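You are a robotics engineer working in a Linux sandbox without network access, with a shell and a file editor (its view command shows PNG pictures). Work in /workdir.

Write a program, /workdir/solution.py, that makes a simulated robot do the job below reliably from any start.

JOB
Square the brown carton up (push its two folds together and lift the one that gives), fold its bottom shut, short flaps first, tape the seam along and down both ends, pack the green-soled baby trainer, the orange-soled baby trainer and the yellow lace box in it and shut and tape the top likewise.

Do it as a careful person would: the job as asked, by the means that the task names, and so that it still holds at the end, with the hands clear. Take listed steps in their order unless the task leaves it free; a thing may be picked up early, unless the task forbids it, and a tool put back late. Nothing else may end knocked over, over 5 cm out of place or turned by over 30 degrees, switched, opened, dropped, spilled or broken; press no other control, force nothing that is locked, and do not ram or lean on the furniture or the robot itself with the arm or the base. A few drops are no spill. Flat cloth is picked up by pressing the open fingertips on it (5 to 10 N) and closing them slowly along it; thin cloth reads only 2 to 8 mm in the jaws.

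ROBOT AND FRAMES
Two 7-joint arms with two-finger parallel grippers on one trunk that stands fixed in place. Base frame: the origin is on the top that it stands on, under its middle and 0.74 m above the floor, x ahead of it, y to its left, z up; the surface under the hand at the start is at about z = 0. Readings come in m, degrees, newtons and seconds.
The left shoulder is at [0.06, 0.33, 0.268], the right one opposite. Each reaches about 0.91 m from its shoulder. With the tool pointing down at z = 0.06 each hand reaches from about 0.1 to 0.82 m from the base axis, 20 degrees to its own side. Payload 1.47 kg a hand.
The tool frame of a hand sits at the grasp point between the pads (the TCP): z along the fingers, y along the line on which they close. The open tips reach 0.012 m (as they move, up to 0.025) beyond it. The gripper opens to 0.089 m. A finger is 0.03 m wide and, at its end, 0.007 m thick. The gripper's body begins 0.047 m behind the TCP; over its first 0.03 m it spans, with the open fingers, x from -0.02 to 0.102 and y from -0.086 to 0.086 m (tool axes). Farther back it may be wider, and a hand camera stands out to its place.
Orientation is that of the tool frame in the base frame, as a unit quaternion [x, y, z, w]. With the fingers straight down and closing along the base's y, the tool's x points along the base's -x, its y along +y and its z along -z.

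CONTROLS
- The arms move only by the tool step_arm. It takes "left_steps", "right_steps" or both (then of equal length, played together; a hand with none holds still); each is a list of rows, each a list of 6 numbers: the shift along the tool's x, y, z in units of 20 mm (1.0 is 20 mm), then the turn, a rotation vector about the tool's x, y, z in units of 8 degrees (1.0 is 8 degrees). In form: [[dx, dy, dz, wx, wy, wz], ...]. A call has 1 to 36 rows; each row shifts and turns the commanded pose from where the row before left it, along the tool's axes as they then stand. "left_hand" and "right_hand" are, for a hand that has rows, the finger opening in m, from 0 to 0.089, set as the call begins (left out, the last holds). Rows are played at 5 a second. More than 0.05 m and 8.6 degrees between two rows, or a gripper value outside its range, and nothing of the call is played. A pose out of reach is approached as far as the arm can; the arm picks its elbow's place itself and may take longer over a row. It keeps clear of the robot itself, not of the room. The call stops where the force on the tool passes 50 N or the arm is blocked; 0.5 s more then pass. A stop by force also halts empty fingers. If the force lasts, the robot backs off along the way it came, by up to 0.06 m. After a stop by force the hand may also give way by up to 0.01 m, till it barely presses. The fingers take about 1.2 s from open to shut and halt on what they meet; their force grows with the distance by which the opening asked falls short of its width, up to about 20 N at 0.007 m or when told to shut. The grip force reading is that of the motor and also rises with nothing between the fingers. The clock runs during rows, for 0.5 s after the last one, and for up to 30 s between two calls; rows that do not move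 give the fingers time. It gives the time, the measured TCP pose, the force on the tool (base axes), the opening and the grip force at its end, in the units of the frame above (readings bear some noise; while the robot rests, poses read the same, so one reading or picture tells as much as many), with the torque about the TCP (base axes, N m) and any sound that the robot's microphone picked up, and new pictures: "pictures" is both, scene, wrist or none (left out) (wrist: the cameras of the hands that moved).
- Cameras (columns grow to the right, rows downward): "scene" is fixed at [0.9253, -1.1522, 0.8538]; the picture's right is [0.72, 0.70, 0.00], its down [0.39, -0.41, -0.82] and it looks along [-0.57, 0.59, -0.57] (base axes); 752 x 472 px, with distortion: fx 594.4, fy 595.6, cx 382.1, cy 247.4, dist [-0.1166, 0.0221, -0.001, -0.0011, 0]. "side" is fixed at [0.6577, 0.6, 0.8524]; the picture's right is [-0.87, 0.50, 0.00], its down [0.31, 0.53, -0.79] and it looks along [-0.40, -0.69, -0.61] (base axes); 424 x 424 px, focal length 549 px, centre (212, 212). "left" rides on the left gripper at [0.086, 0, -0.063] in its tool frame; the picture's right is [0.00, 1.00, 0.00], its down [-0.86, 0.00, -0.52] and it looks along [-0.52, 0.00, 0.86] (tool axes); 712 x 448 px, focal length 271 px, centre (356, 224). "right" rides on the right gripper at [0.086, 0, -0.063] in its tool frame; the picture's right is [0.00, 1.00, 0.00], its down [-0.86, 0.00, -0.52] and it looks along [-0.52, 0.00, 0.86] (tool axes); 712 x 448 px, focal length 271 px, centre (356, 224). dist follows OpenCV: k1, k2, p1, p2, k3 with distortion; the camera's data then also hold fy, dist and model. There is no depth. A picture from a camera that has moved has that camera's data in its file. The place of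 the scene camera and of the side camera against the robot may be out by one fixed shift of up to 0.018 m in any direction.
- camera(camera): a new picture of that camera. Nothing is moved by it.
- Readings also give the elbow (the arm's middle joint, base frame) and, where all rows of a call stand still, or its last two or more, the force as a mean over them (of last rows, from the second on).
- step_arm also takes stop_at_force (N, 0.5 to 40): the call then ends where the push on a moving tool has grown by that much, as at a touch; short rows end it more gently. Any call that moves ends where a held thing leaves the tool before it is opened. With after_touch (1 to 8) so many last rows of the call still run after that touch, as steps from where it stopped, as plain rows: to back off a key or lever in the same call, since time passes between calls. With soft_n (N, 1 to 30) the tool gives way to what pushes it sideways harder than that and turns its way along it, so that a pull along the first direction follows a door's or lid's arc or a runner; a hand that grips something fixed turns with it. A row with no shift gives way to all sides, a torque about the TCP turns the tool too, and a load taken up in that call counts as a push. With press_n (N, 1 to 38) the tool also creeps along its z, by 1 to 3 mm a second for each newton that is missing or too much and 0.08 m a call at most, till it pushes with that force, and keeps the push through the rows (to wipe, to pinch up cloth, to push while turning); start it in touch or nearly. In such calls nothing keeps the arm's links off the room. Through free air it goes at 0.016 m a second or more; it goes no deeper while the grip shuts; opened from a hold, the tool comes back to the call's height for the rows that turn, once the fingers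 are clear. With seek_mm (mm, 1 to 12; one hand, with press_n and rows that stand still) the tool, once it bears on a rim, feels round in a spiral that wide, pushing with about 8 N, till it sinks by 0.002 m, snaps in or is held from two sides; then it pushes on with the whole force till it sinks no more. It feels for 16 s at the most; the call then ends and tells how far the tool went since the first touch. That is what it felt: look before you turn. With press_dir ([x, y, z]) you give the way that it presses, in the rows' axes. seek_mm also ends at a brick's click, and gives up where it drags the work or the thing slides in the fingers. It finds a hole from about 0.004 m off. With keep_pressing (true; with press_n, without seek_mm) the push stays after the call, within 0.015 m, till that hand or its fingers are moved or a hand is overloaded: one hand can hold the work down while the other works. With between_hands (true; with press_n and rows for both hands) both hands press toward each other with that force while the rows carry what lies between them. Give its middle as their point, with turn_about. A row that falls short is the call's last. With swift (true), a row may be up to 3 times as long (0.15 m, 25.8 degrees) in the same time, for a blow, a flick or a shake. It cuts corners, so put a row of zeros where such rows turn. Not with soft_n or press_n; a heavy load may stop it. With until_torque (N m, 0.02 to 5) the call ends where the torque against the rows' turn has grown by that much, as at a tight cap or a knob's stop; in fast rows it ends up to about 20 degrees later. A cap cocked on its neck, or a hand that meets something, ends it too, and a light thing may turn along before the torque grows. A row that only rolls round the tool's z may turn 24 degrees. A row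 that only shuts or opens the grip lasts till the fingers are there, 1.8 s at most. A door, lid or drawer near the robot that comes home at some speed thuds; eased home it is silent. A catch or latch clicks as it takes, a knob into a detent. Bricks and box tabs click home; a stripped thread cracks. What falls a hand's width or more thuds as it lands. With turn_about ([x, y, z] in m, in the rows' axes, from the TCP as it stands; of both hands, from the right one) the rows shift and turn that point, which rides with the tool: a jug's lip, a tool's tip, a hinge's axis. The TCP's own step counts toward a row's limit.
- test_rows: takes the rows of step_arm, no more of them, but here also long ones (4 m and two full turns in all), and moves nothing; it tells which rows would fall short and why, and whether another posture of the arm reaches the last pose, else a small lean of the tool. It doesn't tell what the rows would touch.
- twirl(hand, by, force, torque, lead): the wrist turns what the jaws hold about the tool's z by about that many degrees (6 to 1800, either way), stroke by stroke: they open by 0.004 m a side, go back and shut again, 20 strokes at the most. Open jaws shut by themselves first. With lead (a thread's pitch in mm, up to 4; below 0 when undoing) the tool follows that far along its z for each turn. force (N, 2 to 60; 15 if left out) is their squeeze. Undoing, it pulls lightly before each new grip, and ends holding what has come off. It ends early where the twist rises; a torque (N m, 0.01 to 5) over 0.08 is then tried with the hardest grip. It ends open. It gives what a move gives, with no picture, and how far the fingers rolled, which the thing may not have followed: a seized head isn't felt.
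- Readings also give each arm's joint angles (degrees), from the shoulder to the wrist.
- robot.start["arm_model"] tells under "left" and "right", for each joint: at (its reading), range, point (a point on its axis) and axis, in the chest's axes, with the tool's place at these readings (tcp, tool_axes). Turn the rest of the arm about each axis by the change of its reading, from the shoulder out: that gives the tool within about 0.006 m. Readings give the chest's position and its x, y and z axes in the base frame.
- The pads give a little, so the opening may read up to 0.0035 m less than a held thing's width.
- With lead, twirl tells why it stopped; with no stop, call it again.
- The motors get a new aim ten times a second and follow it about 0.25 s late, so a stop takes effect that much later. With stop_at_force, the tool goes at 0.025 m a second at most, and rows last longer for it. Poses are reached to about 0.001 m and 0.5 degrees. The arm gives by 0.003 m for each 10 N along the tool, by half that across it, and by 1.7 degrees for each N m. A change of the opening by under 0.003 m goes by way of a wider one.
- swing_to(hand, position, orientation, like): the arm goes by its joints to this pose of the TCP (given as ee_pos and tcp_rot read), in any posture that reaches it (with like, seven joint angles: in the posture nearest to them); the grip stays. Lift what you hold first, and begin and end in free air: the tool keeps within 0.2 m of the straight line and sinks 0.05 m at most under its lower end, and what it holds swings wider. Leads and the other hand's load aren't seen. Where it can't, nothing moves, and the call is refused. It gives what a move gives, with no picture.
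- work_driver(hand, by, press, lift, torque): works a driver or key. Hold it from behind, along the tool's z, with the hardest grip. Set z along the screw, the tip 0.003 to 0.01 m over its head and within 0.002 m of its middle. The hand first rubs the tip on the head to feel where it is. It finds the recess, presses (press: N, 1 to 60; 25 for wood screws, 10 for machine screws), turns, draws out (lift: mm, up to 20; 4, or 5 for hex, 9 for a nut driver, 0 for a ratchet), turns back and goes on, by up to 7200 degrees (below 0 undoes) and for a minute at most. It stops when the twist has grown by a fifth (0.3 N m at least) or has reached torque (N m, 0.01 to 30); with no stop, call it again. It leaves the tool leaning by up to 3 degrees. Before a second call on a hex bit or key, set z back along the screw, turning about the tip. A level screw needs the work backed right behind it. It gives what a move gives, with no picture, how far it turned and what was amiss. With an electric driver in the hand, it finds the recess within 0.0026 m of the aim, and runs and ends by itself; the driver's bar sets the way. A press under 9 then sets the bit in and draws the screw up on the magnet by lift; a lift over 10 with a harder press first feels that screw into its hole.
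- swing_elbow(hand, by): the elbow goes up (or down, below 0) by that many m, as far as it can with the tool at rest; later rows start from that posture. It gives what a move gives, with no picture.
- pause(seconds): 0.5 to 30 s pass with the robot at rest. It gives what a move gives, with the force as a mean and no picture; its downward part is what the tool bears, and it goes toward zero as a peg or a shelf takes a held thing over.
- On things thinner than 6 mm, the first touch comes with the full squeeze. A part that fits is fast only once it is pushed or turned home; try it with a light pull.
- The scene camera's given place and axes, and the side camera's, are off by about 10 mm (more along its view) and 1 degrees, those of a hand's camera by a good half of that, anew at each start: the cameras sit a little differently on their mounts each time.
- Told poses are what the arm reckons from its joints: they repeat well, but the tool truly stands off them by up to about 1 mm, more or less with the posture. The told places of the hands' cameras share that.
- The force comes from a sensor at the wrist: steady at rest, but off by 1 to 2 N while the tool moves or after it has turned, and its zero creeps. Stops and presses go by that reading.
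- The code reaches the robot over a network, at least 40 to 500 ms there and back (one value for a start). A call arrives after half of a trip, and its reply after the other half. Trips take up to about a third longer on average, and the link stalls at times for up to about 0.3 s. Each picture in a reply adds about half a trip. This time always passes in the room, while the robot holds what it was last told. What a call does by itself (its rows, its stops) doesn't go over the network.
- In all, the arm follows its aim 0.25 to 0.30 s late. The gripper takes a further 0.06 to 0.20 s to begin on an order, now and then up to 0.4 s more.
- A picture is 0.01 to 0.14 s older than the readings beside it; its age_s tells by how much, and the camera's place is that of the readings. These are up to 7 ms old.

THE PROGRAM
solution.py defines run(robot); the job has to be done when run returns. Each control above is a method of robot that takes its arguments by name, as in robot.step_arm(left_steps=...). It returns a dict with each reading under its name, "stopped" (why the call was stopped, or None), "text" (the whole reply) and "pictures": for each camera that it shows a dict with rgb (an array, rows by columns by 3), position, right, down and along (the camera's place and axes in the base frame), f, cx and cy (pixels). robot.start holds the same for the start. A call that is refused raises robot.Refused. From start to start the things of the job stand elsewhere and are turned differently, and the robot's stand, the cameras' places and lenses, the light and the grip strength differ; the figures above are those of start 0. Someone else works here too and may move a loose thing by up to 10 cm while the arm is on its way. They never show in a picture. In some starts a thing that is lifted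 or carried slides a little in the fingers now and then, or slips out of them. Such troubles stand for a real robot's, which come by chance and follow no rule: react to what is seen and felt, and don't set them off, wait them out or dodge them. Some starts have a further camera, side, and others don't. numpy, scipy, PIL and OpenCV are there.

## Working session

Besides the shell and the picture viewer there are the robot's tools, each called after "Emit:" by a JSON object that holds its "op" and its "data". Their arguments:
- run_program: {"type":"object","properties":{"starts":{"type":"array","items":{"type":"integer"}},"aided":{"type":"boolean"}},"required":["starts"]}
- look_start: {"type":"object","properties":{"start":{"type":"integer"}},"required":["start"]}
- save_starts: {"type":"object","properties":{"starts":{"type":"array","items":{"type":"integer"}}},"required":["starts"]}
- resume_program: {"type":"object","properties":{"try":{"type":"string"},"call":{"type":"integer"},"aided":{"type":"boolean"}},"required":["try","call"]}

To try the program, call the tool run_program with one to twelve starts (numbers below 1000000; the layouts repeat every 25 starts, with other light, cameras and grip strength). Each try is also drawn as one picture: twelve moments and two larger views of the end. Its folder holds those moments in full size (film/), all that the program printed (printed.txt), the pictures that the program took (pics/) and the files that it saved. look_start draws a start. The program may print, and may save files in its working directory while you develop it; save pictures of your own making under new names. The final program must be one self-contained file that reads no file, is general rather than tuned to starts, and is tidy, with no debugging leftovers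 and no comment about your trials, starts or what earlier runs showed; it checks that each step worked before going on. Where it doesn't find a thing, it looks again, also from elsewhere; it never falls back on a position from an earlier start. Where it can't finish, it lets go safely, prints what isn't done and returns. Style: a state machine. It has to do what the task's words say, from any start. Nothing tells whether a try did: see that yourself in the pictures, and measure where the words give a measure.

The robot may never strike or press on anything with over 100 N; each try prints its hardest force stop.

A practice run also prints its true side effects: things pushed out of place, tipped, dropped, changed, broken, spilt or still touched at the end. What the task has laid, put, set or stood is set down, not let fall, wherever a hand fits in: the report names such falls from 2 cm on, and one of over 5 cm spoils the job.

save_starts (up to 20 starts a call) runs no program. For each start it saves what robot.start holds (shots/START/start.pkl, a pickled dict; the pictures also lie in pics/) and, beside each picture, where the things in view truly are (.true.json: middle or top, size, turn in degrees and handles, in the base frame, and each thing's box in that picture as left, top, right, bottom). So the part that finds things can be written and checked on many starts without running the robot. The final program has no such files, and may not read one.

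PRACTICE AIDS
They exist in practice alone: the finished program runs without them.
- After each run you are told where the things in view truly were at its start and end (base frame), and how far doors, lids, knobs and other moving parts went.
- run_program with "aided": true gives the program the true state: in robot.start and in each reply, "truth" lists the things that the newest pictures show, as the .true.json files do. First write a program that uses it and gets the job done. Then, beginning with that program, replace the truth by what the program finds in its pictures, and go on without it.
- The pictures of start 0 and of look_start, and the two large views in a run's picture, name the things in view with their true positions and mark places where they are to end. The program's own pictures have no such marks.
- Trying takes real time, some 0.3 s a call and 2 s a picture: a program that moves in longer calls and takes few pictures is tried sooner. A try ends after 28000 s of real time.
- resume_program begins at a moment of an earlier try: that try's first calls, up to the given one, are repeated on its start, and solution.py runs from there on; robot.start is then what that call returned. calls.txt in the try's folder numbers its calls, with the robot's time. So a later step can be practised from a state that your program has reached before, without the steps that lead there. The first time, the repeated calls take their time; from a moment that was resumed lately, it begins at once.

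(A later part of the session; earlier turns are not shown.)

```bash
cd /workdir && sed -n 1,480p src/e_job.py
```

```text
# ---------------------------------------------------------------- poses of the hands

TURNING_SPOT, SQUARING_SPOT, STANDING_SPOT = on_table(0.285, -0.075), on_table(0.232, 0.0), on_table(0.272, -0.035)
GUN_SPOT, RELAY_SPOT = on_table(0.19, -0.57, 15), on_table(0.29, -0.38, -90)
BENCH_DEPTH = 0.365
BENCH, SQUARING_STRIP = Block(BASE, (0.1, BENCH_DEPTH), (-0.28, 0.125), (0, 1)), Block(BASE, (0.2, 0.26), (-0.32, 0.18), (0, 1))
GRASP_HEIGHT = {GREEN: 0.044, ORANGE: 0.044, LACES: 0.028}
GUN_HOLD = shift(GUN_GRIP) @ down(0) @ turn(Y, 60)
TAPE_TAIL = 0.056


def both(way_of):
    return {hand: way_of(hand) for hand in HANDS}


def edge_on(hand, point, tilt, roll=0.0):
    """The hand, leaning out to its own side, with the narrow side of its fingertips at the point."""
    side = SIDE[hand]
    return shift(point) @ turn(Y, roll) @ turn(X, -side * tilt) @ down(90 * side) @ shift(0.015, 0, -0.023)


def on_long_flap(hand, hinges, angle, radius=0.055, away=0.0, y=-0.005):
    """The shut fingers on the outside of a long flap: the left hand's is the far one."""
    off, side = CARD + away, SIDE[hand]
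    x = WIDTH / 2 - radius * sin(angle) + off * cos(angle) + 0.007
    return hinges @ edge_on(hand, (side * x, side * y, 0.014 + radius * cos(angle) + off * sin(angle)), 27, side * 10)


def sheet_way(sheet):
    """The places through which the flat carton goes to the squaring spot. It is turned round clear of the mast."""
    strokes = int(np.ceil(abs(yaw_of(sheet)) / 65))
    yaws = np.linspace(yaw_of(sheet), 0, strokes + 1) if strokes > 1 else ()
    stops = [TURNING_SPOT @ turn(Z, yaw) @ shift(0, WIDTH / 2, 0) for yaw in yaws]
    return [sheet, *(T for T in stops if gap(T, sheet)[0] > 0.025), SQUARING_SPOT]


def gun_lift(back, aside):
    """Poses of the gun, in the frame in which it lay, as it is raised on its nose, which is drawn back and aside."""
    nose = shift(GUN_NOSE)
    angles = np.arange(0, 91, 5)
    way = [shift(-back * share, aside * share ** 2, z) @ nose @ turn(Y, angle) @ inv(nose) for angle, share, z
           in zip(angles, np.minimum(angles / 45, 1), np.interp(angles, [0, 5, 45, 70, 90], [0, 0.002, 0, 0, 0.008]))]
    return way + [raised(way[-1], 0.08)]


def grasps_of(name, along=None, pitches=(0, 15, -15, 30, -30, 45), headings=(0, 180), leans=(0,)):
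    """Poses of the tool in a thing's frame that hold it across its width, the plainest first; by default the firm ones."""
    along = along or [0 if name == LACES else -0.012]
    return [shift(x, 0, GRASP_HEIGHT[name] + 0.02 * abs(sin(lean))) @ turn(X, lean) @ down(heading) @ turn(Y, pitch)
            for lean in leans for pitch in pitches for x in along for heading in headings]


def grasps_at(point, lean=0):
    """As grasps_of, for any point. The hand leans farther toward the thing's back than toward its front."""
    return [shift(point) @ turn(X, lean) @ shift(0, 0, 0.012 * abs(sin(pitch))) @ turn(Y, pitch) @ down(heading)
            for pitch in (0, -20, 20, -40) for heading in (0, 180)]


def approach(T):
    """The way down to T. Into the bay between the arms' bases it leads from the front."""
    above, (x, y) = raised(T, 0.1), T[:2, 3]
    entry = [shift(0.22 - x, np.clip(y, -0.14, 0.14) - y, 0.02) @ above] if x < 0.15 and abs(y) < 0.3 else []
    return [*entry, above, T]


def openness(T):
    """How far a place is from the nearer arm's axis."""
    return min(norm((T - foot.frame)[:2, 3]) for foot in ARM_FEET)


def balls_of(name, pose):
    if name == GUN:
        return np.c_[apply(pose, GUN_BALLS[:, :3]), GUN_BALLS[:, 3]]
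    along, across, up = EXTENT[name]
    radius = max(across[1], up[1] / 2)
    centres = [(x, 0, up[1] / 2) for x in np.linspace(along[0] + radius, along[1] - radius, 4)]
    return np.c_[apply(pose, centres), np.full(4, radius)]


class Berth:
    """Where one of the goods goes in the carton, how it has to be held for that, and the yaw at which it waits.

    Between the flaps the hand only fits near the middle, with its camera along the seam. So it leans
    to set a thing down toward one side, and then shoves it on to the wall. shove tells from which x
    to which the fingertips then go, how far the hand leans there, and how wide the fingers spread.
    """

    def __init__(self, name, yaw, x, y, lean, along, pitches, shove=None):
        self.name, self.yaw, self.x, self.y, self.lean, self.shove = name, yaw, x, y, lean, shove
        self.holds = grasps_of(name, [along], pitches, [0], [0])
        if name == LACES:
            self.holds += [turn(Z, 180) @ hold for hold in self.holds]

    def tool(self, carton, hold):
        level = turn(Z, -90 * np.sign(hold[0, 0])) @ hold
        height = 2 * CARD + level[2, 3] * cos(self.lean) + EXTENT[self.name][1][1] * sin(abs(self.lean))
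        return carton @ shift(self.x, self.y + level[1, 3], height) @ turn(Y, -self.lean) @ shift(-level[:3, 3]) @ level

    def shoving(self, carton):
        first, last, lean, _ = self.shove
        return [carton @ shift(x, 0.047, z) @ turn(Y, -tilt) @ down(-90) @ turn(Y, -5) @ shift(0, 0, -tip_length(0))
                for x, z, tilt in ((first, 0.21, 0), (first, 0.09, 0), (first, 0.013, 0), (last, 0.013, lean), (last, 0.21, lean))]


BERTHS = {LACES: Berth(LACES, 0, 0.019, 0.06, 20, 0.018, (-8, 0, -18), shove=(-0.009, 0.027, 14, 0)),
          ORANGE: Berth(ORANGE, 0, -0.019, 0.03, -20, -0.006, (-5, 3, -18), shove=(0.013, 0.006, 0, 0.04)),
          GREEN: Berth(GREEN, 180, 0.003, -0.028, 4, -0.02, (20, 14, 26))}


class Seam:
    """The poses of both hands for taping. The gun is drawn from the carton's left end to its right.

    slip is how far the roller is, in the gun's frame, from where a true hold would have it.
    """

    ASIDE = shift(0.131, -0.036, 0.205) @ down(-97) @ turn(Y, 20)

    def __init__(self, carton, top, slip):
        self.carton, self.top, self.slip = carton, top, slip
        out, over = END + ROLLER_RADIUS, ROLLER_RADIUS
        self.crossing = [self.roller(-0.12, 0.085, 20), self.roller(0.125, 0.085, 10)]
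        self.coming = [self.roller(out + 0.02, 0.075, 12), self.roller(out + 0.03, -0.04, 6)]
        self.first_end = [self.roller(out, z, 5) for z in np.linspace(-TAPE_TAIL, -0.012, 4)]
        self.first_edge = self.roller(out + 0.008, over + 0.01, 8)
        self.along = [self.roller(y, over, np.interp(y, [-0.11, 0.06], [25, 3])) for y in np.linspace(0.104, -0.104, 9)]
        self.last_edge = [self.roller(-0.104, over + 0.018, lean) for lean in range(32, 73, 8)] + [self.roller(-out - 0.01, over + 0.01, 72)]
        self.last_end = [self.roller(-out, z, 72) for z in np.linspace(-0.013, -TAPE_TAIL, 4)]
        self.cut = self.roller(-out - 0.11, 0.01 - TAPE_TAIL, 65)
        self.holding, self.steadying = self.holder(-0.056, -42, 28), self.holder(-0.025, -35, 15)
        self.over_flaps = [raised(self.ASIDE, max(top - 0.11, 0)), raised(self.holder(-0.068, -50, 35), 0.083)]

    def roller(self, y, z, lean):
        """The gun leans along the seam, and at the left end also a little away from the left arm."""
        upright = turn(Y, np.interp(y, [-0.05, 0.06], [0, 3])) @ turn(X, lean) @ turn(Y, 90)
        return self.carton @ shift(0, y, self.top + z) @ upright @ shift(-self.slip - GUN_ROLLER) @ GUN_HOLD

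    def holder(self, y, heading, pitch):
        return shift(apply(self.carton, (0, y, self.top))) @ down(heading) @ turn(Y, pitch) @ shift(0.009, 0, -tip_length(OPEN))

    def rehearsal(self):
        """The ways of both hands through all of the taping."""
        stages = [(raised(self.ASIDE, 0.09), self.crossing[:1]), (self.ASIDE, self.crossing),
                  (self.over_flaps[0], self.crossing[1:]), (self.over_flaps[1], self.crossing[1:] + self.coming),
                  (self.holding, [self.coming[1], self.first_end[0], self.first_end[-1], self.first_edge, self.along[1]]),
                  (raised(self.holding, 0.04), self.along[1:2]), (self.ASIDE, [self.along[1], self.along[-1], self.last_edge[-1]]),
                  (self.steadying, [self.last_edge[-1], self.last_end[-1], self.cut])]
        return {LEFT: [left for left, rights in stages for _ in rights], RIGHT: [T for _, rights in stages for T in rights]}


# ---------------------------------------------------------------- the job

TRIES, VISITS = 7, 20
RECOVERY = {'back_off': 'free_hands', 'free_hands': 'weigh_up', 'weigh_up': 'give_up', 'survey': 'back_off',
            'put_upright': 'back_off', 'give_up': 'done'}
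RESUME = {'place_sheet': 'clear_bench', 'square_up': 'clear_bench', 'fold_last_flap': 'pin_short_flaps', 'tuck_in': 'pack',
          'tape_last_end': 'put_gun_down', **dict.fromkeys(('hold_flaps', 'tape_first_end', 'tape_seam', 'check_seam'), 'take_gun')}


class Job:
    """Each state is a method that returns the name of the next state.

    A state that meets trouble leads to back_off, unless RECOVERY says otherwise. Once the hands
    are free and the table has been surveyed anew, the work goes on where RESUME says.
    """

    def __init__(self, robot):
        self.rig = Rig(robot)
        self.eyes = Eyes(self.rig)
        self.state, self.resume_at = 'survey', 'clear_bench'
        self.home = {}
        self.laid_out, self.packed, self.taped = [], [], []
        self.held, self.slip, self.aside = None, np.zeros(3), 0.0
        self.visits, self.failures = collections.Counter(), collections.Counter()

    def run(self):
        while self.state != 'done':
            state = self.state
            self.visits[state] += 1
            try:
                self.state = self.step() if self.visits[state] <= VISITS else 'give_up'
            except (Trouble, self.rig.robot.Refused) as trouble:
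                print(f'{state}: {trouble}')
                self.failures[state] += 1
                if state not in RECOVERY:
                    self.resume_at = RESUME.get(state, state)
                self.state = RECOVERY.get(state, 'back_off')
            if state not in RECOVERY and (self.state not in RECOVERY or self.failures[state] % 3 == 0):
                self.rig.dead_ends.clear()

    def step(self):
        return getattr(self, self.state)()

    # at the start, and after trouble

    def back_off(self):
        rig = self.rig
        low = {hand: T for hand, T in rig.aim.items() if T[2, 3] < 0.3 or len(rig.load[hand])}
        if low:
            rig.move({hand: [shift(0, -0.1 * T[1, 2], 0.13) @ T] for hand, T in low.items()}, step=0.005, stop_at_force=25)
        return 'free_hands'

    def free_hands(self):
        if self.held and self.still_held():
            name, hand, hold = self.held
            if hold is GUN_HOLD:
                self.lay_gun_down()
            else:
                spots = [self.eyes.places[name], *self.spots_near(name, self.eyes.places[name])]
                self.lay_down(spots[self.rig.choose([approach(spot @ hold) for spot in spots], (), [hand])[2] or 0])
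        return 'weigh_up'

    def weigh_up(self):
        return 'give_up' if self.held or max(self.failures.values()) > TRIES else 'survey'

    def survey(self):
        eyes = self.eyes
        if self.resume_at == 'pack' and eyes.in_carton(self.unpacked()[0]):
            return 'tuck_in'
        eyes.survey([CARTON, GUN, *self.unpacked()])
        return 'put_upright' if eyes.tumbles else self.resume_at

    def put_upright(self):
        """Picks a fallen thing up, and sets it down rolled so far that it settles on its next side."""
        rig, (name, tumble) = self.rig, min(self.eyes.tumbles.items())
        rolled = turn(X, tumble.righting) @ shift(0, 0, -tumble.height)
        balls = balls_of(name, rolled @ tumbled(name, tumble))
        rolled = raised(rolled, np.max(balls[:, 3] - balls[:, 2]))
        place = self.eyes.places[name]
        spots = self.spots_near(GUN, GUN_SPOT) * (name == GUN) + self.spots_near(name, place)

        def way_to(spot, hold):
            T = spot @ rolled @ hold
            away = shift(-T[:3, 2] * (0.075, 0.075, 0.04)) @ T
            return [raised(place @ hold, 0.1), raised(T, 0.1), T, away, raised(away, 0.12)]

        move = self.easiest_carry(name, grasps_at(tumble.grip, wrap(tumble.roll, 90)), spots, way_to)
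        if not move:
            self.shove_clear(name)
            return 'survey'
        hand, hold, spot = move
        lifted, *way = way_to(spot, hold)
        self.pick(name, hand, hold, [lifted, *way])
        rig.ready_alone(hand, way)
        rig.move({hand: way[:2]}, step=0.005, stop_at_force=4)
        self.let_go(rig.width(hand) + 0.016)
        self.eyes.note(name, spot)
        rig.follow({hand: way[2:]}, step=0.006)
        return 'survey'

    def give_up(self):
        rig = self.rig
        if self.held:
            hand = self.held[1]
            rig.move({hand: [raised(rig.aim[hand], -rig.aim[hand][2, 3])]}, step=0.005, stop_at_force=3)
            self.let_go(OPEN)
            self.back_off()
        steps = {'square the carton up': self.eyes.stance != FLAT, 'shut and tape its bottom': INVERTED in self.taped,
                 **{'pack the ' + name: name in self.packed for name in GOODS}, 'shut and tape its top': UPRIGHT in self.taped}
        print('Not done:', ', '.join(step for step, done in steps.items() if not done) or 'put the tape gun back')
        return 'done'

    # making room

    def bench(self):
        """The room that the work with the carton and the gun needs."""
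        room = [BENCH, Block(GUN_SPOT, *np.add(EXTENT[GUN], (-0.025, 0.025)))]
        if self.eyes.stance == FLAT:
            sheets = fill_in({CARTON: sheet_way(self.eyes.places[CARTON])}, 0.03, 10)[CARTON]
            room += [SQUARING_STRIP, *(Block(T, *SHEET) for T in sheets)]
        return room

    def clear_bench(self):
        """Lays the goods in a row beside the bench, the outermost first and the lace box last."""
        places = self.eyes.places
        waiting = [name for name in GOODS if name not in self.laid_out or nearest(self.bench(), footprint(name, places[name])) < 0]
        if not waiting:
            return 'lay_gun_ready'
        self.set_aside(max(waiting, key=lambda name: (name != LACES, places[name][1, 3])))
        return 'clear_bench'

    def others(self, name):
        return ARM_FEET + [block for other, group in self.rig.obstacles.items() if other not in (name, 'table') for block in group]

    def opening(self, name):
        return 0.079 if name in self.eyes.tumbles else 0.066

    def easiest_carry(self, name, holds, spots, way_to=lambda spot, hold: approach(spot @ hold)):
        """Which hand takes a thing by which of the holds to which of the spots, the earlier the better; None if none does."""
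        limit, best = TOO_AWKWARD, None
        for taking_cost, hand, hold in self.takings(name, holds):
            if taking_cost + FAIR < limit:
                cost, _, index = self.rig.choose([way_to(spot, hold) for spot in spots], [name], [hand], FAIR)
                if taking_cost + cost < limit:
                    limit, best = taking_cost + cost, (hand, hold, spots[index])
        return best

    def easiest_hold(self, name, place, holds, hands=HANDS):
        """Which hand takes a thing most easily by which of the holds: (cost, hand, hold)."""
        def fits(hold):
            fingers, thing = finger_balls(self.opening(name)), balls_of(name, inv(hold) @ self.eyes.attitude(name))
            return (nearest(self.others(name), apply(place @ hold, fingers[:, :3])) > 0.002
                    and ball_gap(HAND_BALLS[None, :, :3], HAND_BALLS[:, 3], thing[None, :, :3], thing[:, 3]) > 0.005)

        holds = list(filter(fits, holds))
        cost, hand, index = self.rig.choose([approach(place @ hold) for hold in holds], [name], hands)
        return cost, hand, holds[index] if hand else None

    def takings(self, name, holds):
        """The ways to take a thing where it lies, as (cost, hand, hold), the easiest first."""
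        found = [self.easiest_hold(name, self.eyes.places[name], [hold], [hand]) for hand in HANDS for hold in holds]
        return sorted((taking for taking in found if taking[1]), key=lambda taking: taking[0])

    def packing_cost(self, name, place):
        """How awkward it will be to take a thing from a place once the carton stands."""
        self.rig.obstacles[UPRIGHT] = carton_blocks(STANDING_SPOT, UPRIGHT)
        cost = self.easiest_hold(name, place, BERTHS[name].holds, [LEFT])[0]
        del self.rig.obstacles[UPRIGHT]
        return cost

    def grasp(self, name, hand, hold, onward=()):
        """Closes the hand on a thing. Unless it has fallen over, the hand looks on its way down whether it is still there."""
        rig, eyes = self.rig, self.eyes
        place, upright = eyes.places[name], name not in eyes.tumbles
        way = approach(place @ hold)
        rig.grip({hand: self.opening(name)})
        rig.ready_alone(hand, [*way, *onward], [name])
        rig.follow({hand: way[:-1]})
        if upright and not near(eyes.spot(name, hand), place, 0.015, 12):
            raise Trouble(f'the {name} is not where it was')
        for height in (0.042, 0):
            rig.follow({hand: [raised(eyes.places[name] @ hold, height)]}, step=0.005, stop_at_force=7)
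            if upright and name in GOODS and not eyes.lies_still(name, hand):
                raise Trouble(f'the {name} is not where it was')
        self.take_hold(name, hand, hold)

    def pick(self, name, hand, hold, onward=()):
        self.grasp(name, hand, hold, onward)
        self.rig.follow({hand: approach(self.rig.aim[hand])[::-1]}, step=0.015)
        self.check_hold()

    def take_hold(self, name, hand, hold):
        rig, eyes = self.rig, self.eyes
        self.home.setdefault(name, eyes.places[name])
        rig.grip({hand: 0})
        self.held, rig.load[hand] = (name, hand, hold), balls_of(name, inv(hold) @ eyes.attitude(name))
        self.check_hold()
        del rig.obstacles[name]

    def let_go(self, opening):
        hand = self.held[1]
        self.held, self.rig.load[hand] = None, NO_BALLS
        self.rig.grip({hand: opening})

    def still_held(self):
        if self.rig.width(self.held[1]) < 0.015:
            self.let_go(OPEN)
        return bool(self.held)

    def spots_near(self, name, place, yaws=range(0, 360, 30), shunning=()):
        """Free spots for a thing, the nearest to the place first."""
        offsets = sorted(itertools.product(np.arange(-0.2, 0.21, 0.05), repeat=2), key=norm)
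        spots = (shift(*offset, 0) @ place @ turn(Z, yaw) for offset in offsets for yaw in yaws)
        return list(itertools.islice((spot for spot in spots if self.is_free(name, spot, 0.03, shunning)), 120))

    def check_hold(self):
        name = self.held[0]
        if not self.still_held():
            raise Trouble(f'the {name} is not in the hand')

    def is_free(self, name, spot, room, shunning=()):
        patch = footprint(name, spot)
        return (self.eyes.bare(footprint(name, spot, 0.016)) and nearest(self.others(name), patch) > room
                and all(nearest([block], patch) > 0.012 for block in shunning))

    def free_spots(self, name):
        """Places beside the bench with room all round, the best first, each with the cost of straying from the row."""
        bench, offered = self.bench(), []
        grid = itertools.product(np.arange(0.2, 0.5, 0.01), np.arange(0.1, 0.375, 0.01), range(-180, 180, 15))
        period = 180 if name == LACES else 360
        for cost, x, y, yaw in sorted((((x - 0.315) / 0.05) ** 2 - y / 0.03 + (wrap(yaw, period) / 20) ** 2, x, y, yaw) for x, y, yaw in grid):
            spot = on_table(x, y, BERTHS[name].yaw + yaw)
            if self.is_free(name, spot, 0.026, bench) and not any(near(spot, T, 0.025, 10) for _, T in offered):
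                offered.append((cost, spot))
                yield cost - offered[0][0], spot

    def easiest_move(self, name, takings):
        """Which hand best carries a thing by which hold to which spot in the row; None if every way is awkward."""
        limit, best = 5 * FAIR, None
        for spot_cost, spot in self.free_spots(name):
            if takings[0][0] + spot_cost + EASY > limit:
                break
            spot_cost += self.packing_cost(name, spot)
            for cost, hand, hold in takings:
                if cost + spot_cost < limit:
                    cost += spot_cost + self.easiest_hold(name, spot, [hold], [hand])[0]
                    if cost < limit:
                        limit, best = cost, (hand, hold, spot)
        return best

    def set_aside(self, name):
        """Carries one of the goods into the row, from where it is easy to pack; if that is full, just off the bench."""
        place, bench = self.eyes.places[name], self.bench()
        takings = [taking for taking in self.takings(name, grasps_of(name)) if taking[0] < 2 * FAIR]
        move = takings and self.easiest_move(name, takings)
        if move:
            self.carry(name, move)
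        elif not takings or openness(place) < 0.25:
            return self.draw_out(name)
        elif nearest(bench, footprint(name, place)) < 0:
            self.carry(name, self.easiest_carry(name, grasps_of(name), self.spots_near(name, place, shunning=bench)))
        self.laid_out.append(name)

    def carry(self, name, move):
        if not move:
            return self.shove_clear(name)
        hand, hold, spot = move
        self.pick(name, hand, hold)
        self.lay_down(spot)

    def shove_clear(self, name):
        """Slides a thing that no hand can close on to a freer spot."""
        x, y, z = apply(self.eyes.attitude(name), GUN_ROLL if name == GUN else np.mean(EXTENT[name], 1))
        holds = [shift(x, y, 2 * z) @ down(heading) @ turn(Y, pitch) @ shift(0, 0, -tip_length(0))
                 for pitch in (0, 30, -30) for heading in range(0, 360, 90)]
        spots = self.spots_near(name, self.eyes.places[name], [0])[:6]
        if not spots:
            raise Trouble(f'there is no room for the {name}')
        self.slide(name, max(spots, key=lambda spot: nearest(self.others(name), footprint(name, spot))), holds, 0)

    def draw_out(self, name):
        """Drags a thing away from the nearest arm's base by its far end. On the table a poor hold will do."""
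        rig, place = self.rig, self.eyes.places[name]
        end = max(0.035, -0.035, key=lambda along: openness(place @ shift(along, 0, 0)))
        spots = [shift(length * cos(heading), length * sin(heading), 0) @ place for length in (0.08, 0.15) for heading in range(-90, 91, 15)]
        spots = [spot for spot in spots if openness(spot) > openness(place) + 0.04 and self.is_free(name, spot, 0.012)]
        limit, best = TOO_AWKWARD, None
        for cost, hand, hold in self.takings(name, grasps_of(name, [end], range(-45, 61, 15), leans=(0, 12, -12, 20, -20))):
            leaning = (hold[2, 1] / 0.2) ** 2
            if cost + leaning + EASY < limit:
                cost, found, index = rig.choose([approach(place @ hold) + approach(spot @ hold)[::-1] for spot in spots], [name], [hand], FAIR)
                if found and cost + leaning < limit:
                    limit, best = cost + leaning, (hand, hold, spots[index])
        if not best:
            return self.shove_clear(name)
        hand, hold, spot = best
        self.grasp(name, hand, hold, approach(spot @ hold)[::-1])
        rig.follow({hand: [spot @ hold]}, step=0.005, stop_at_force=15)
        self.leave_at(spot)

    def lay_down(self, spot):
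        rig, (_, hand, hold) = self.rig, self.held
        way = approach(spot @ hold)
        rig.ready_alone(hand, way)
        rig.follow({hand: way[:-1]})
        self.lower(way[-1], 0.05)
        self.leave_at(spot)

    def lower(self, T, leeway):
        """Lowers the held thing till it stands, which it has to with the hand at most the leeway above T."""
        rig, (name, hand, _) = self.rig, self.held
        self.check_hold()
        if rig.move({hand: [raised(T, 0.012)]}, step=0.0055, stop_at_force=10):
            rig.touch(hand, raised(T, -0.006), 2.5)
        if rig.pose(hand)[2, 3] > T[2, 3] + leeway:
            raise Trouble(f'the {name} does not go all the way down')

    def leave_at(self, spot):
        rig, (name, hand, hold) = self.rig, self.held
        way = approach(spot @ hold)
        self.let_go(self.opening(name))
        self.eyes.note(name, spot)
        rig.follow({hand: way[-2:-1]})
        self.eyes.spot(name, hand)
        rig.follow({hand: way[:1]})

    def slide(self, name, target, holds, opening):
        """Slides a thing to the target under the fingertips, set on it as one of the holds says."""
        rig, place = self.rig, self.eyes.places[name]
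```

```bash
cd /workdir && R=071 S="0 17" H=head N=70 W=150 ./lg "EXC|carton|^==" | grep -v "^== place_sheet" | cut -c1-120
```

```text
# runs/071_start0
== survey t=0 call 0
    see carton flat 218,-284 -168 n2 q0.81 e 0,0,0  
== clear_bench t=58 call 37
== clear_bench t=58 call 37
EXC ['clear_bench', 'set_aside', 'draw_out', 'shove_clear', 'slide'] no hand gets at the orange-soled trainer
== back_off t=74 call 38
== free_hands t=74 call 38
== weigh_up t=74 call 38
== survey t=74 call 38
    see carton flat 218,-286 -168 n2 q0.81 e 1,2,0  
== clear_bench t=100 call 58
== clear_bench t=153 call 85
== clear_bench t=187 call 108
EXC ['clear_bench', 'set_aside', 'carry', 'lay_down', 'ready_alone', 'ready', '<genexpr>', 'travel', '<genexpr>', 'swing
== back_off t=207 call 120
== free_hands t=213 call 121
== weigh_up t=215 call 122
== survey t=215 call 122
    see carton flat 217,-284 -168 n2 q0.88 e 0,-1,0  
== clear_bench t=245 call 144
== clear_bench t=303 call 172
== lay_gun_ready t=303 call 172
== ease_leaflet_back t=336 call 190
    see carton flat 218,-288 -168 n2 q0.91 e 1,4,0  
    SEE carton flat 295,-158 -170 n2 q0.89 e 1,4,-1  
    see carton flat 323,-145 -149 n1 q0.88 e 1,3,-0  
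    see carton flat 337,-126 -130 n1 q0.93 e 1,2,-0  
    see carton flat 341,-106 -113 n1 q0.95 e 2,0,-0  
    see carton flat 339,-89 -99 n1 q0.93 e 1,-0,0  
    see carton flat 339,-79 -88 n1 q0.90 e 2,-0,0  
    see carton flat 337,-71 -80 n1 q0.90 e 2,-1,-1  
    see carton flat 337,-66 -75 n1 q0.91 e 2,-1,-0  
    see carton flat 336,-62 -72 n1 q0.90 e 2,-1,0  
    see carton flat 336,-61 -70 n1 q0.89 e 2,-1,0  
    see carton flat 334,-58 -67 n1 q0.89 e 2,-1,0  
    see carton flat 334,-57 -65 n1 q0.88 e 3,-1,-0  
    see carton flat 334,-55 -64 n1 q0.88 e 2,-1,-0  
    see carton flat 280,-22 -34 n1 q0.91 e 1,-2,-0  
    see carton flat 267,-16 -27 n1 q0.90 e 1,-2,-0  
    SEE carton flat 259,-18 -22 n1 q0.92 e 1,-6,0  
    SEE carton flat 256,-17 -21 n1 q0.91 e 1,-6,0  
    SEE carton flat 254,-13 -18 n1 q0.92 e 0,-5,-0  
    SEE carton flat 251,-10 -17 n1 q0.91 e 1,-5,0  
== give_up t=782 call 433
# runs/071_start17
== survey t=0 call 0
    see carton flat 242,-303 179 n2 q0.88 e -0,1,0  
== clear_bench t=63 call 37
== clear_bench t=63 call 37
EXC ['clear_bench', 'set_aside', 'draw_out', 'shove_clear', 'slide', 'ready_alone', 'ready', '<genexpr>', 'travel', '<ge
== back_off t=92 call 41
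== free_hands t=98 call 42
== weigh_up t=98 call 42
== survey t=98 call 42
    see carton flat 242,-304 179 n2 q0.87 e -0,2,0  
== clear_bench t=124 call 62
== clear_bench t=183 call 89
== clear_bench t=222 call 112
== clear_bench t=254 call 135
== lay_gun_ready t=254 call 135
== ease_leaflet_back t=286 call 153
    SEE carton flat 242,-307 179 n2 q0.93 e -1,5,0  
    see carton flat 281,-155 180 n2 q0.94 e 0,3,-0  
    SEE carton flat NO n4 q0.38 e 0,0,0  
EXC ['place_sheet', 'carton'] the carton is not where it was
== back_off t=354 call 184
== free_hands t=354 call 184
== weigh_up t=354 call 184
== survey t=354 call 184
    see carton flat 271,-145 170 n3 q0.87 e -1,2,0  
== clear_bench t=382 call 204
== lay_gun_ready t=382 call 204
== ease_leaflet_back t=382 call 204
    SEE carton flat 271,-148 170 n2 q0.86 e -0,5,0  
    SEE carton flat NO n4 q0.39 e 0,0,0  
EXC ['place_sheet', 'carton'] the carton is not where it was
== back_off t=424 call 220
== free_hands t=424 call 220
== weigh_up t=424 call 220
== survey t=424 call 220
    see carton flat 265,-140 165 n3 q0.91 e -1,1,-0  
== clear_bench t=452 call 240
== lay_gun_ready t=452 call 240
== ease_leaflet_back t=452 call 240
    see carton flat 265,-140 165 n2 q0.88 e -2,2,-0  
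    see carton flat 260,-134 155 n4 q0.88 e -1,4,-1  
    see carton flat 256,-128 150 n4 q0.88 e -1,3,-1  
    see carton flat 253,-126 147 n4 q0.89 e -1,4,0  
    see carton flat 248,-124 144 n4 q0.85 e -1,3,-0  
    see carton flat 241,-123 140 n2 q0.88 e -2,3,-1  
    see carton flat 242,-119 137 n2 q0.90 e -2,3,0  
    see carton flat 240,-118 135 n2 q0.90 e -2,2,-0  
    see carton flat 241,-114 131 n1 q0.92 e -2,3,-0  
    see carton flat 240,-111 129 n1 q0.92 e -2,2,-0  
    SEE carton flat 282,86 32 n4 q0.48 e 136,-137,-90  
    SEE carton flat 237,-129 0 n4 q0.58 e 8,-136,-91  
    SEE carton flat 232,1 1 n4 q0.50 e 10,-137,-90  
```

```bash
cd /workdir && sed -n 478,640p src/e_job.py
```

```text
    def slide(self, name, target, holds, opening):
        """Slides a thing to the target under the fingertips, set on it as one of the holds says."""
        rig, place = self.rig, self.eyes.places[name]
        rig.grip(both(lambda hand: opening))
        ways = [[raised(place @ hold, 0.07), *(blend(place, target, share) @ hold for share in np.linspace(0, 1, 9))] for hold in holds]
        _, hand, index = rig.choose(ways, [name])
        if not hand:
            raise Trouble(f'no hand gets at the {name}')
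        rig.ready_alone(hand, ways[index], [name])
        way = ways[index][1:]
        rig.follow({hand: [raised(way[0], 0.012)]}, step=0.01)
        if not rig.touch(hand, raised(way[0], -0.012), 5):
            raise Trouble(f'the fingers do not meet the {name}')
        way = [raised(T, rig.aim[hand][2, 3] - T[2, 3] - 0.002) for T in way]
        rig.follow({hand: way[:1]}, settle=1)
        rig.follow({hand: way[1:]}, step=0.008, angle=3, settle=1)
        rig.follow({hand: [raised(way[-1], 0.09)]})
        self.eyes.note(name, target)

    def ease_leaflet_back(self):
        """Pushes each end of the leaflet's foot back a little if it reaches onto the bench."""
        rig, leaflet = self.rig, self.eyes.places.get(LEAFLET)
        foot = np.outer(np.linspace(-0.5, 0.5, 15), Y) * LEAFLET_WIDTH + 0.01 * Z
        if leaflet is None or nearest([BENCH], apply(leaflet, foot)) > 0:
            return 'place_sheet'
        line = min(BENCH_DEPTH, self.home.setdefault(LEAFLET, leaflet)[0, 3] + 0.03)
        rig.grip(both(lambda hand: 0))
        for x, y, _ in sorted(apply(leaflet, foot[[2, -3]]), key=lambda end: end[0]):
            ways = [[shift(along, y, z) @ turn(Y, -10) @ turn(X, lean) @ down(heading) @ shift(0, 0, -tip_length(0))
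                     for along, z in ((x - 0.03, 0.1), (x - 0.03, 0.024), (line + 0.004, 0.024), (line - 0.02, 0.1))]
                    for lean in (0, 30, -30) for heading in (90, -90)]
            _, hand, index = rig.choose(ways, [LEAFLET, CARTON])
            if hand and x < line + 0.01:
                rig.ready_alone(hand, ways[index], [LEAFLET, CARTON])
                rig.follow({hand: ways[index]}, step=0.005, stop_at_force=15)
        self.eyes.note(LEAFLET, on_table(line + 0.001, leaflet[1, 3]))
        return 'place_sheet'

    # squaring up

    def place_sheet(self):
        """Slides the flat carton to where both hands can reach its folds."""
        sheet = self.eyes.carton()
        if near(sheet, SQUARING_SPOT, 0.008, 2.5):
            return 'square_up'
        holds = [shift(x, y - WIDTH / 2, HEIGHT[FLAT] + tip_length(OPEN)) @ down(heading)
                 for x, y in ((0, 0), (0, 0.04), (0.02, 0.08), (0.02, 0.12)) for heading in (90, -90)]
        self.slide(CARTON, sheet_way(sheet)[1], holds, OPEN)
        return 'place_sheet'

    def square_up(self):
        """Pushes the folds together, lifts the one that gives, and bends it past square so that it stays."""
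        rig = self.rig
        sheet = self.eyes.places[CARTON]

        def frame(angle):
            return sheet @ shift(0, np.interp(angle, [30, 75], [0, -0.085]), 0)

        def stop(angle, away=0.0):
            return frame(angle) @ edge_on(LEFT, (0, LENGTH / 2 + away, np.interp(angle, [35, 88], [0.002, 0.016])),
                                          np.interp(angle, [35, 88], [0, 27]))

        def lifter(angle, away=0.0, press=0.0):
            fold = (0, -LENGTH / 2 - WIDTH * cos(angle) - away, CARD + WIDTH * sin(angle) - press)
            tilt, overlap = np.interp(angle, [10, 60], [10, 20]), np.interp(angle, [10, 60, 80], [0.005, 0.02, 0.026])
            return (frame(angle) @ shift(fold) @ turn(Y, np.interp(angle, [30, 80], [12, 0])) @ turn(X, tilt) @ down(0)
                    @ shift(0, -OPEN / 2, overlap - tip_length(OPEN)))

        rising = np.arange(10, 89, 6)
        rig.grip({LEFT: 0.03, RIGHT: OPEN})
        rig.ready({LEFT: [raised(stop(2, 0.012), 0.08), stop(2, 0.012)] + [stop(a) for a in rising],
                   RIGHT: [raised(lifter(2, 0.015), 0.08), lifter(2, 0.015)] + [lifter(a) for a in rising]}, [CARTON])
        rig.follow({LEFT: [stop(2, 0.012)], RIGHT: [lifter(2, 0.015)]}, step=0.012, settle=1)
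        squeeze = 0.006
        for angle in (2, 2, 2, 2.5, 3, 4, 6, 10):
            rig.follow({LEFT: [stop(angle, -squeeze)], RIGHT: [lifter(angle, -squeeze)]}, step=0.003, settle=3)
            squeeze += np.clip((35 + rig.force(RIGHT)[1]) / 2500, -0.002, 0.005)
        easing = [(angle, -squeeze * max(0, 1 - (angle - 10) / 25)) for angle in rising]
        rig.follow({LEFT: [stop(*k) for k in easing], RIGHT: [lifter(*k) for k in easing]}, step=0.005, settle=1)
        for press in np.arange(0.006, 0.016, 0.0015):
            rig.follow({RIGHT: [lifter(88, 0, press)]}, settle=2)
            if rig.force(RIGHT)[2] > 9:
                break
        else:
            raise Trouble('the carton did not open')
        rig.follow({LEFT: [raised(stop(88, 0.02), 0.05), raised(stop(88, 0.06), 0.2)]})
        rig.follow({RIGHT: [lifter(angle, 0, press) for angle in range(93, 134, 5)]}, step=0.007, settle=12)
        rig.follow({RIGHT: [lifter(angle, 0, press / 2) for angle in range(128, 87, -5)] + [raised(lifter(88, 0.02), 0.08)]},
                   step=0.015)
        self.eyes.confirm(LYING, place=frame(55))
        return 'stand_up'

    def between_hands(self, way_of):
        """Takes the carton between the hands by its ends. way_of tells each hand's way at a distance from the middle."""
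        rig = self.rig
        wide, tight = END + 0.018, END - 0.0035
        coming = both(lambda hand: [raised(way_of(hand, wide)[0], 0.07), way_of(hand, wide)[0]])
        leaving = both(lambda hand: [way_of(hand, wide)[-1], raised(way_of(hand, wide + 0.015)[-1], 0.11)])
        rig.grip(both(lambda hand: 0.022))
        rig.ready(both(lambda hand: coming[hand] + way_of(hand, tight) + leaving[hand]), [CARTON])
        rig.follow(coming, settle=2)
        slack = rig.force(LEFT)[1] - rig.force(RIGHT)[1]
        rig.follow(both(lambda hand: way_of(hand, tight)[:1]), step=0.003, settle=3)
        squeeze = (rig.force(LEFT)[1] - rig.force(RIGHT)[1] - slack) / 2
        if squeeze < 2:
            raise Trouble('the carton is not between the hands')
        tight -= (11 - squeeze) / 3000
        rig.follow(both(lambda hand: way_of(hand, tight)), step=0.01, angle=4, settle=1)
        rig.follow(leaving, step=0.008)

    def centred_carton(self):
        """Measures the standing carton, after sliding it back to its spot if it has strayed."""
        carton = self.eyes.carton()
        if near(carton, STANDING_SPOT, 0.011, 3.5):
            return carton
        height = HEIGHT[self.eyes.stance] - 0.03
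        self.between_hands(lambda hand, reach: [T @ edge_on(hand, (0, SIDE[hand] * reach, height), 12, 15) for T in (carton, STANDING_SPOT)])
        self.eyes.note(CARTON, STANDING_SPOT)
        return self.eyes.carton()

    def tip_over(self, stance, next_stance, pin, drift=BASE):
        """Takes the carton between the hands by its ends and tips it a quarter turn away from the robot.

        pin is where the fingers hold it: how far behind the edge it tips over, and how high. The hands
        turn it in the air till the pin is past that edge, then set the edge down and let it pivot.
        They allow for the drift that the carton has afterwards, as it settles and is worked on.
        """
        edge = self.eyes.places[CARTON] @ shift(REACH[stance], 0, 0)
        last_edge = STANDING_SPOT @ inv(drift) @ shift(-REACH[next_stance], 0, 0)
        carried = np.degrees(np.arctan2(*pin)) + 17
        first_roll = 46 - carried

        def hold(hand, edge, angle, reach):
            point = apply(turn(Y, angle), (-pin[0], SIDE[hand] * reach, pin[1]))
            return edge @ edge_on(hand, point, 12, np.interp(angle, [0, carried, 90], [first_roll, 46, 25]))

        def tipping(hand, reach):
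            stages = np.r_[np.linspace(0, carried, 5), np.linspace(carried, 90, 7)]
            drawn_in = np.r_[0, 0.06, 0.26, 0.6, np.full(5, 0.9), 0.92, 0.96, 1]
            heights = np.r_[0.015, np.full(4, 0.022), np.linspace(-0.001, -0.002, 7)]
            return [hold(hand, raised(blend(edge, last_edge, share), z), angle, reach)
                    for angle, share, z in zip(stages, drawn_in, heights)]

        self.between_hands(tipping)
        self.eyes.confirm(next_stance, None if next_stance == ON_SIDE else (0, 0), STANDING_SPOT)

    def stand_up(self):
        self.tip_over(LYING, INVERTED, (0.097, 0.135), on_table(0, 0, 4))
        return 'fold_short_flaps'

    def lay_on_side(self):
        self.tip_over(INVERTED, ON_SIDE, (0.075, 0.138))
        return 'set_upright'

    def set_upright(self):
        self.tip_over(ON_SIDE, UPRIGHT, (0.07, 0.13), on_table(0.008, 0, -3))
        return 'pack'

    def unpacked(self):
        return [name for name in GOODS if name not in self.packed]

    def pack(self):
        rig, hand, name = self.rig, LEFT, self.unpacked()[0]
```

```bash
cd /workdir && cat src/c_things.py | sed -n 1,159p
```

```text
# ---------------------------------------------------------------- the things

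GREEN, ORANGE, LACES = 'green-soled trainer', 'orange-soled trainer', 'lace box'
GUN, CARTON, LEAFLET = 'tape gun', 'carton', 'leaflet'
GOODS = (LACES, ORANGE, GREEN)

# A thing's frame lies on the table under it. A trainer's x points to its toe, the gun's to its nose.
EXTENT = {GREEN: ((-0.074, 0.074), (-0.0265, 0.0265), (0, 0.058)),
          ORANGE: ((-0.074, 0.074), (-0.0265, 0.0265), (0, 0.058)),
          LACES: ((-0.045, 0.045), (-0.02, 0.02), (0, 0.026)),
          GUN: ((-0.153, 0.153), (-0.056, 0.069), (0, 0.058))}

# How a thing may lie once it has fallen over: its roll and pitch, the height of its middle, where a hand
# takes it, and by how much that hand has to roll it on for it to settle on its next side.
Tumble = collections.namedtuple('Tumble', 'roll pitch height grip righting')
TRAINER_TUMBLES = [Tumble(109 * side, 0, 0.019, (-0.022, -0.0055 * side, 0.035), -76 * side) for side in (1, -1)]
TUMBLES = {GREEN: TRAINER_TUMBLES, ORANGE: TRAINER_TUMBLES, LACES: [Tumble(90, 0, 0.02, (0, 0, 0.037), -57)],
           GUN: [Tumble(90, -6.3, 0.0404, (0.033, 0, 0.089), -60), Tumble(-90, -21.2, 0.0553, (0.036, 0, 0.088), 60),
                 Tumble(180, -2, 0.027, (-0.056, 0.012, 0.031), 85)]}

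# The carton's y runs along its seams. While it lies, its frame is under the long wall that is
# lowest, its top flaps point along x, and the fold that gives is toward -y.
LENGTH, WIDTH, WALL, FLAP, CARD = 0.22, 0.15, 0.092, 0.075, 0.004
TUBE = WALL + 2 * FLAP
END, FLANK = LENGTH / 2 + CARD, WIDTH / 2 + CARD

# The stances that the carton goes through, with its reach along x and its height in each.
FLAT, LYING, INVERTED, ON_SIDE, UPRIGHT = 'flat', 'lying', 'inverted', 'on its side', 'upright'
REACH = {FLAT: TUBE / 2, LYING: TUBE / 2, INVERTED: FLANK, ON_SIDE: 0.0855, UPRIGHT: FLANK}
HEIGHT = {FLAT: 0.013, LYING: 2 * FLANK, INVERTED: 0.171, ON_SIDE: 2 * FLANK, UPRIGHT: 0.096}
SHEET = ((-TUBE / 2, TUBE / 2), (-LENGTH / 2 - WIDTH, LENGTH / 2), (0, HEIGHT[FLAT]))

GUN_GRIP, GUN_NECK, GUN_NOSE = (-0.112, -0.012, 0.03), (-0.046, -0.012, 0.031), (0.151, 0, 0)
GUN_ROLL, GUN_ROLLER, ROLLER_RADIUS = (0.035, 0.015, 0.029), (0.139, -0.044, 0.029), 0.012
GUN_BALLS = np.array([(0.139, -0.044, z, 0.013) for z in (0.01, 0.029, 0.048)]
                     + [(0.105, -0.015, z, 0.018) for z in (0.012, 0.044)]
                     + [(0.035 + 0.032 * cos(a), 0.015 + 0.032 * sin(a), z, 0.024)
                        for a in range(0, 360, 45) for z in (0.016, 0.042)]
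                     + [(x, -0.012, 0.029, 0.02) for x in (-0.035, -0.07, -0.105, -0.14)] + [(-0.015, y, 0.008, 0.015) for y in (-0.012, 0.01)])

# The leaflet's frame is at the middle of its front edge, with x pointing in under its face.
LEAFLET_WIDTH, LEAFLET_FACE, LEAFLET_LEAN = 0.42, 0.297, 26.8


def corners(ranges):
    return np.array(list(itertools.product(*ranges)), float)


def tumbled(name, tumble):
    """The frame of a fallen thing, from the table under its middle."""
    return raised(turn(Y, tumble.pitch) @ turn(X, tumble.roll), tumble.height) @ shift(0, 0, -EXTENT[name][2][1] / 2)


def footprint(name, pose, margin=0.0):
    """Points spread over the patch of table that a thing covers."""
    along, across, _ = np.add(EXTENT[name], (-margin, margin))
    return apply(pose, corners((np.linspace(*along, 9), np.linspace(*across, 4), [0.01])))


def blocks_of(name, pose):
    if name == LEAFLET:
        across = -LEAFLET_WIDTH / 2, LEAFLET_WIDTH / 2
        return [Block(pose @ turn(Y, LEAFLET_LEAN), (0, 0.06), across, (0, LEAFLET_FACE)), Block(pose, (0.01, 0.2), across, (0, 0.01))]
    return [Block(pose, *EXTENT[name])]


def carton_blocks(pose, stance):
    if stance == FLAT:
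        return [Block(pose, *SHEET)]
    flaps = 0.06 if stance in (INVERTED, UPRIGHT) else 0
    return [Block(pose, (-REACH[stance], REACH[stance]), (-END, END), (0, HEIGHT[stance] + flaps))]


def oval(x, y, z, length, width=None, count=12):
    angles = np.linspace(0, 360, count, endpoint=False)
    return np.c_[x + length / 2 * cos(angles), y + (width or length) / 2 * sin(angles), np.full(count, z)]


def border(ranges, out):
    """Points round the top of a box, this far outside it."""
    along, across = (np.linspace(low - out, high + out, 5) for low, high in ranges[:2])
    return np.array([(x, y, ranges[2][1]) for x in along for y in across if x in along[::4] or y in across[::4]])


# A thing is found by its marks, and then measured by the outlines of its parts, which are listed by colour.
# The parts may depend on further values, each within about its spread of 0.
Looks = collections.namedtuple('Looks', 'marks parts spreads', defaults=[()])


def box_looks(colour, ranges):
    marks = [(colour, border(ranges, -0.006)), ('not ' + colour, border(ranges, 0.008))]
    return Looks(marks, lambda: {colour: [corners(ranges)]})


def trainer_looks(colour):
    marks = [('pale', oval(-0.042, 0, 0.057, 0.02, 0.008)), (colour, oval(-0.043, 0, 0.057, 0.044, 0.028)),
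             (colour, oval(-0.004, 0, 0.052, 0.03, 0.01)), ('black', oval(0.042, 0, 0.035, 0.02, 0.012))]
    heel = np.vstack([oval(-0.04, 0, 0.003, 0.068, 0.047), oval(-0.042, 0, 0.03, 0.06, 0.042), oval(-0.044, 0, 0.057, 0.05, 0.03)])
    front = np.vstack([oval(0.014, 0, 0.004, 0.11, 0.054), oval(0.02, 0, 0.02, 0.108, 0.052), oval(-0.01, 0, 0.05, 0.04, 0.02)])
    return Looks(marks, lambda: {'not grey or buff': [heel, front], 'pale': [oval(-0.042, 0, 0.0578, 0.036, 0.019, 24)]})


def gun_looks():
    marks = [('red', oval(0.035, 0.015, 0.056, 0.056)), ('orange', oval(0.035, 0.015, 0.054, 0.093)),
             ('red', oval(-0.09, -0.012, 0.04, 0.11, 0.008))]
    return Looks(marks, lambda: {'red': [oval(0.035, 0.015, 0.055, 0.073, count=24), gun_handle()]})


def gun_handle():
    return np.array([(x, -0.012 + y, 0.029 + z) for x in (-0.152, -0.026) for y, z, _ in oval(0, 0, 0, 0.024, 0.036)])


def fallen_looks(name, tumble):
    frame, side = tumbled(name, tumble), np.sign(tumble.roll)
    if name == LACES:
        return box_looks('yellow', np.sort(apply(frame, np.transpose(EXTENT[name])).T))
    if name == GUN:
        colour, drums = 'red or orange', ((0.035, 0.015, 0.108), (*GUN_ROLLER[:2], 2 * ROLLER_RADIUS))
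        parts = [gun_handle(), *(np.vstack([oval(x, y, z, size, count=24) for z in (0.005, 0.053)]) for x, y, size in drums)]
        on_roll = oval(0.035, 0.052, 0.012, 0.05, 0.004) if tumble.roll == 180 else oval(0.035, 0.015, 0.029, 0.085, 0.004)
        marks = [('red', apply(frame, oval(-0.122, -0.012, 0.029, 0.055, 0.004))), (colour, apply(frame, on_roll))]
    else:
        (colour, parts), _ = LOOKS[name].parts().items()
        marks = [({GREEN: 'green', ORANGE: 'red'}[name], oval(-0.046, 0.009 * side, 0.041, 0.036, 0.006)),
                 ('black', oval(0, 0.028 * side, 0.026, 0.1, 0.002)), (colour, oval(-0.035, -0.018 * side, 0.028, 0.04, 0.006)),
                 (colour[4:], oval(0.055, -0.028 * side, 0.004, 0.02, 0.004))]
    return Looks(marks, lambda: {colour: [apply(frame, part) for part in parts]})


def carton_looks(stance, flaps):
    """Once the carton is squared, its shape has a skew and, while it stands, a change of angle for each upper flap."""
    if stance == FLAT:
        return box_looks('card', SHEET)
    reach, height = REACH[stance], HEIGHT[stance]
    inside = np.add(((-reach, reach), (-END, END), (0, height)), (CARD, -CARD))

    def parts(skew=0.0, *bends):
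        shear = np.eye(4)
        shear[1, 0 if flaps else 2] = skew
        shapes = [np.vstack([corners(inside + CARD * np.outer(axis, (-1, 1))) for axis in (X, Y, Z)])]
        for k, bend in enumerate(bends):
            out, half, z = ((LENGTH / 2, WIDTH / 2 - CARD, height - 2 * CARD), (WIDTH / 2, LENGTH / 2, height - CARD))[k % 2]
            hinge = turn(Z, 90 - 90 * k) @ shift(out, 0, z) @ turn(Y, -flaps[k % 2] - bend)
            shapes.append(apply(hinge, corners(((0, CARD), (-half, half), (0, FLAP)))))
        return {'card': [apply(shear, shape) for shape in shapes]}

    marks = [('card', border(((-reach, reach), (-END, END), (0, z)), -0.007)) for z in (0.007, height - 0.007)]
    if flaps and not flaps[1]:
        marks.append(('card', corners(((-WIDTH / 2, WIDTH / 2), (-0.1, 0, 0.1), [height + FLAP - 0.02]))))
    return Looks(marks, parts, (0.05, 8, 8, 8, 8) if flaps else (0.05,))


LOOKS = {GREEN: trainer_looks('green'), ORANGE: trainer_looks('orange'), GUN: gun_looks(),
         LACES: box_looks('yellow', EXTENT[LACES])}
LOOKS.update({(name, tumble): fallen_looks(name, tumble) for name in TUMBLES for tumble in TUMBLES[name]})
FLAP_TIPS = [apply(turn(Z, 90 - 90 * k), corners(([(END, FLANK)[k % 2] - CARD / 2], np.linspace(-0.06, 0.06, 7), [FLAP - 0.02])))
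             for k in range(4)]
```

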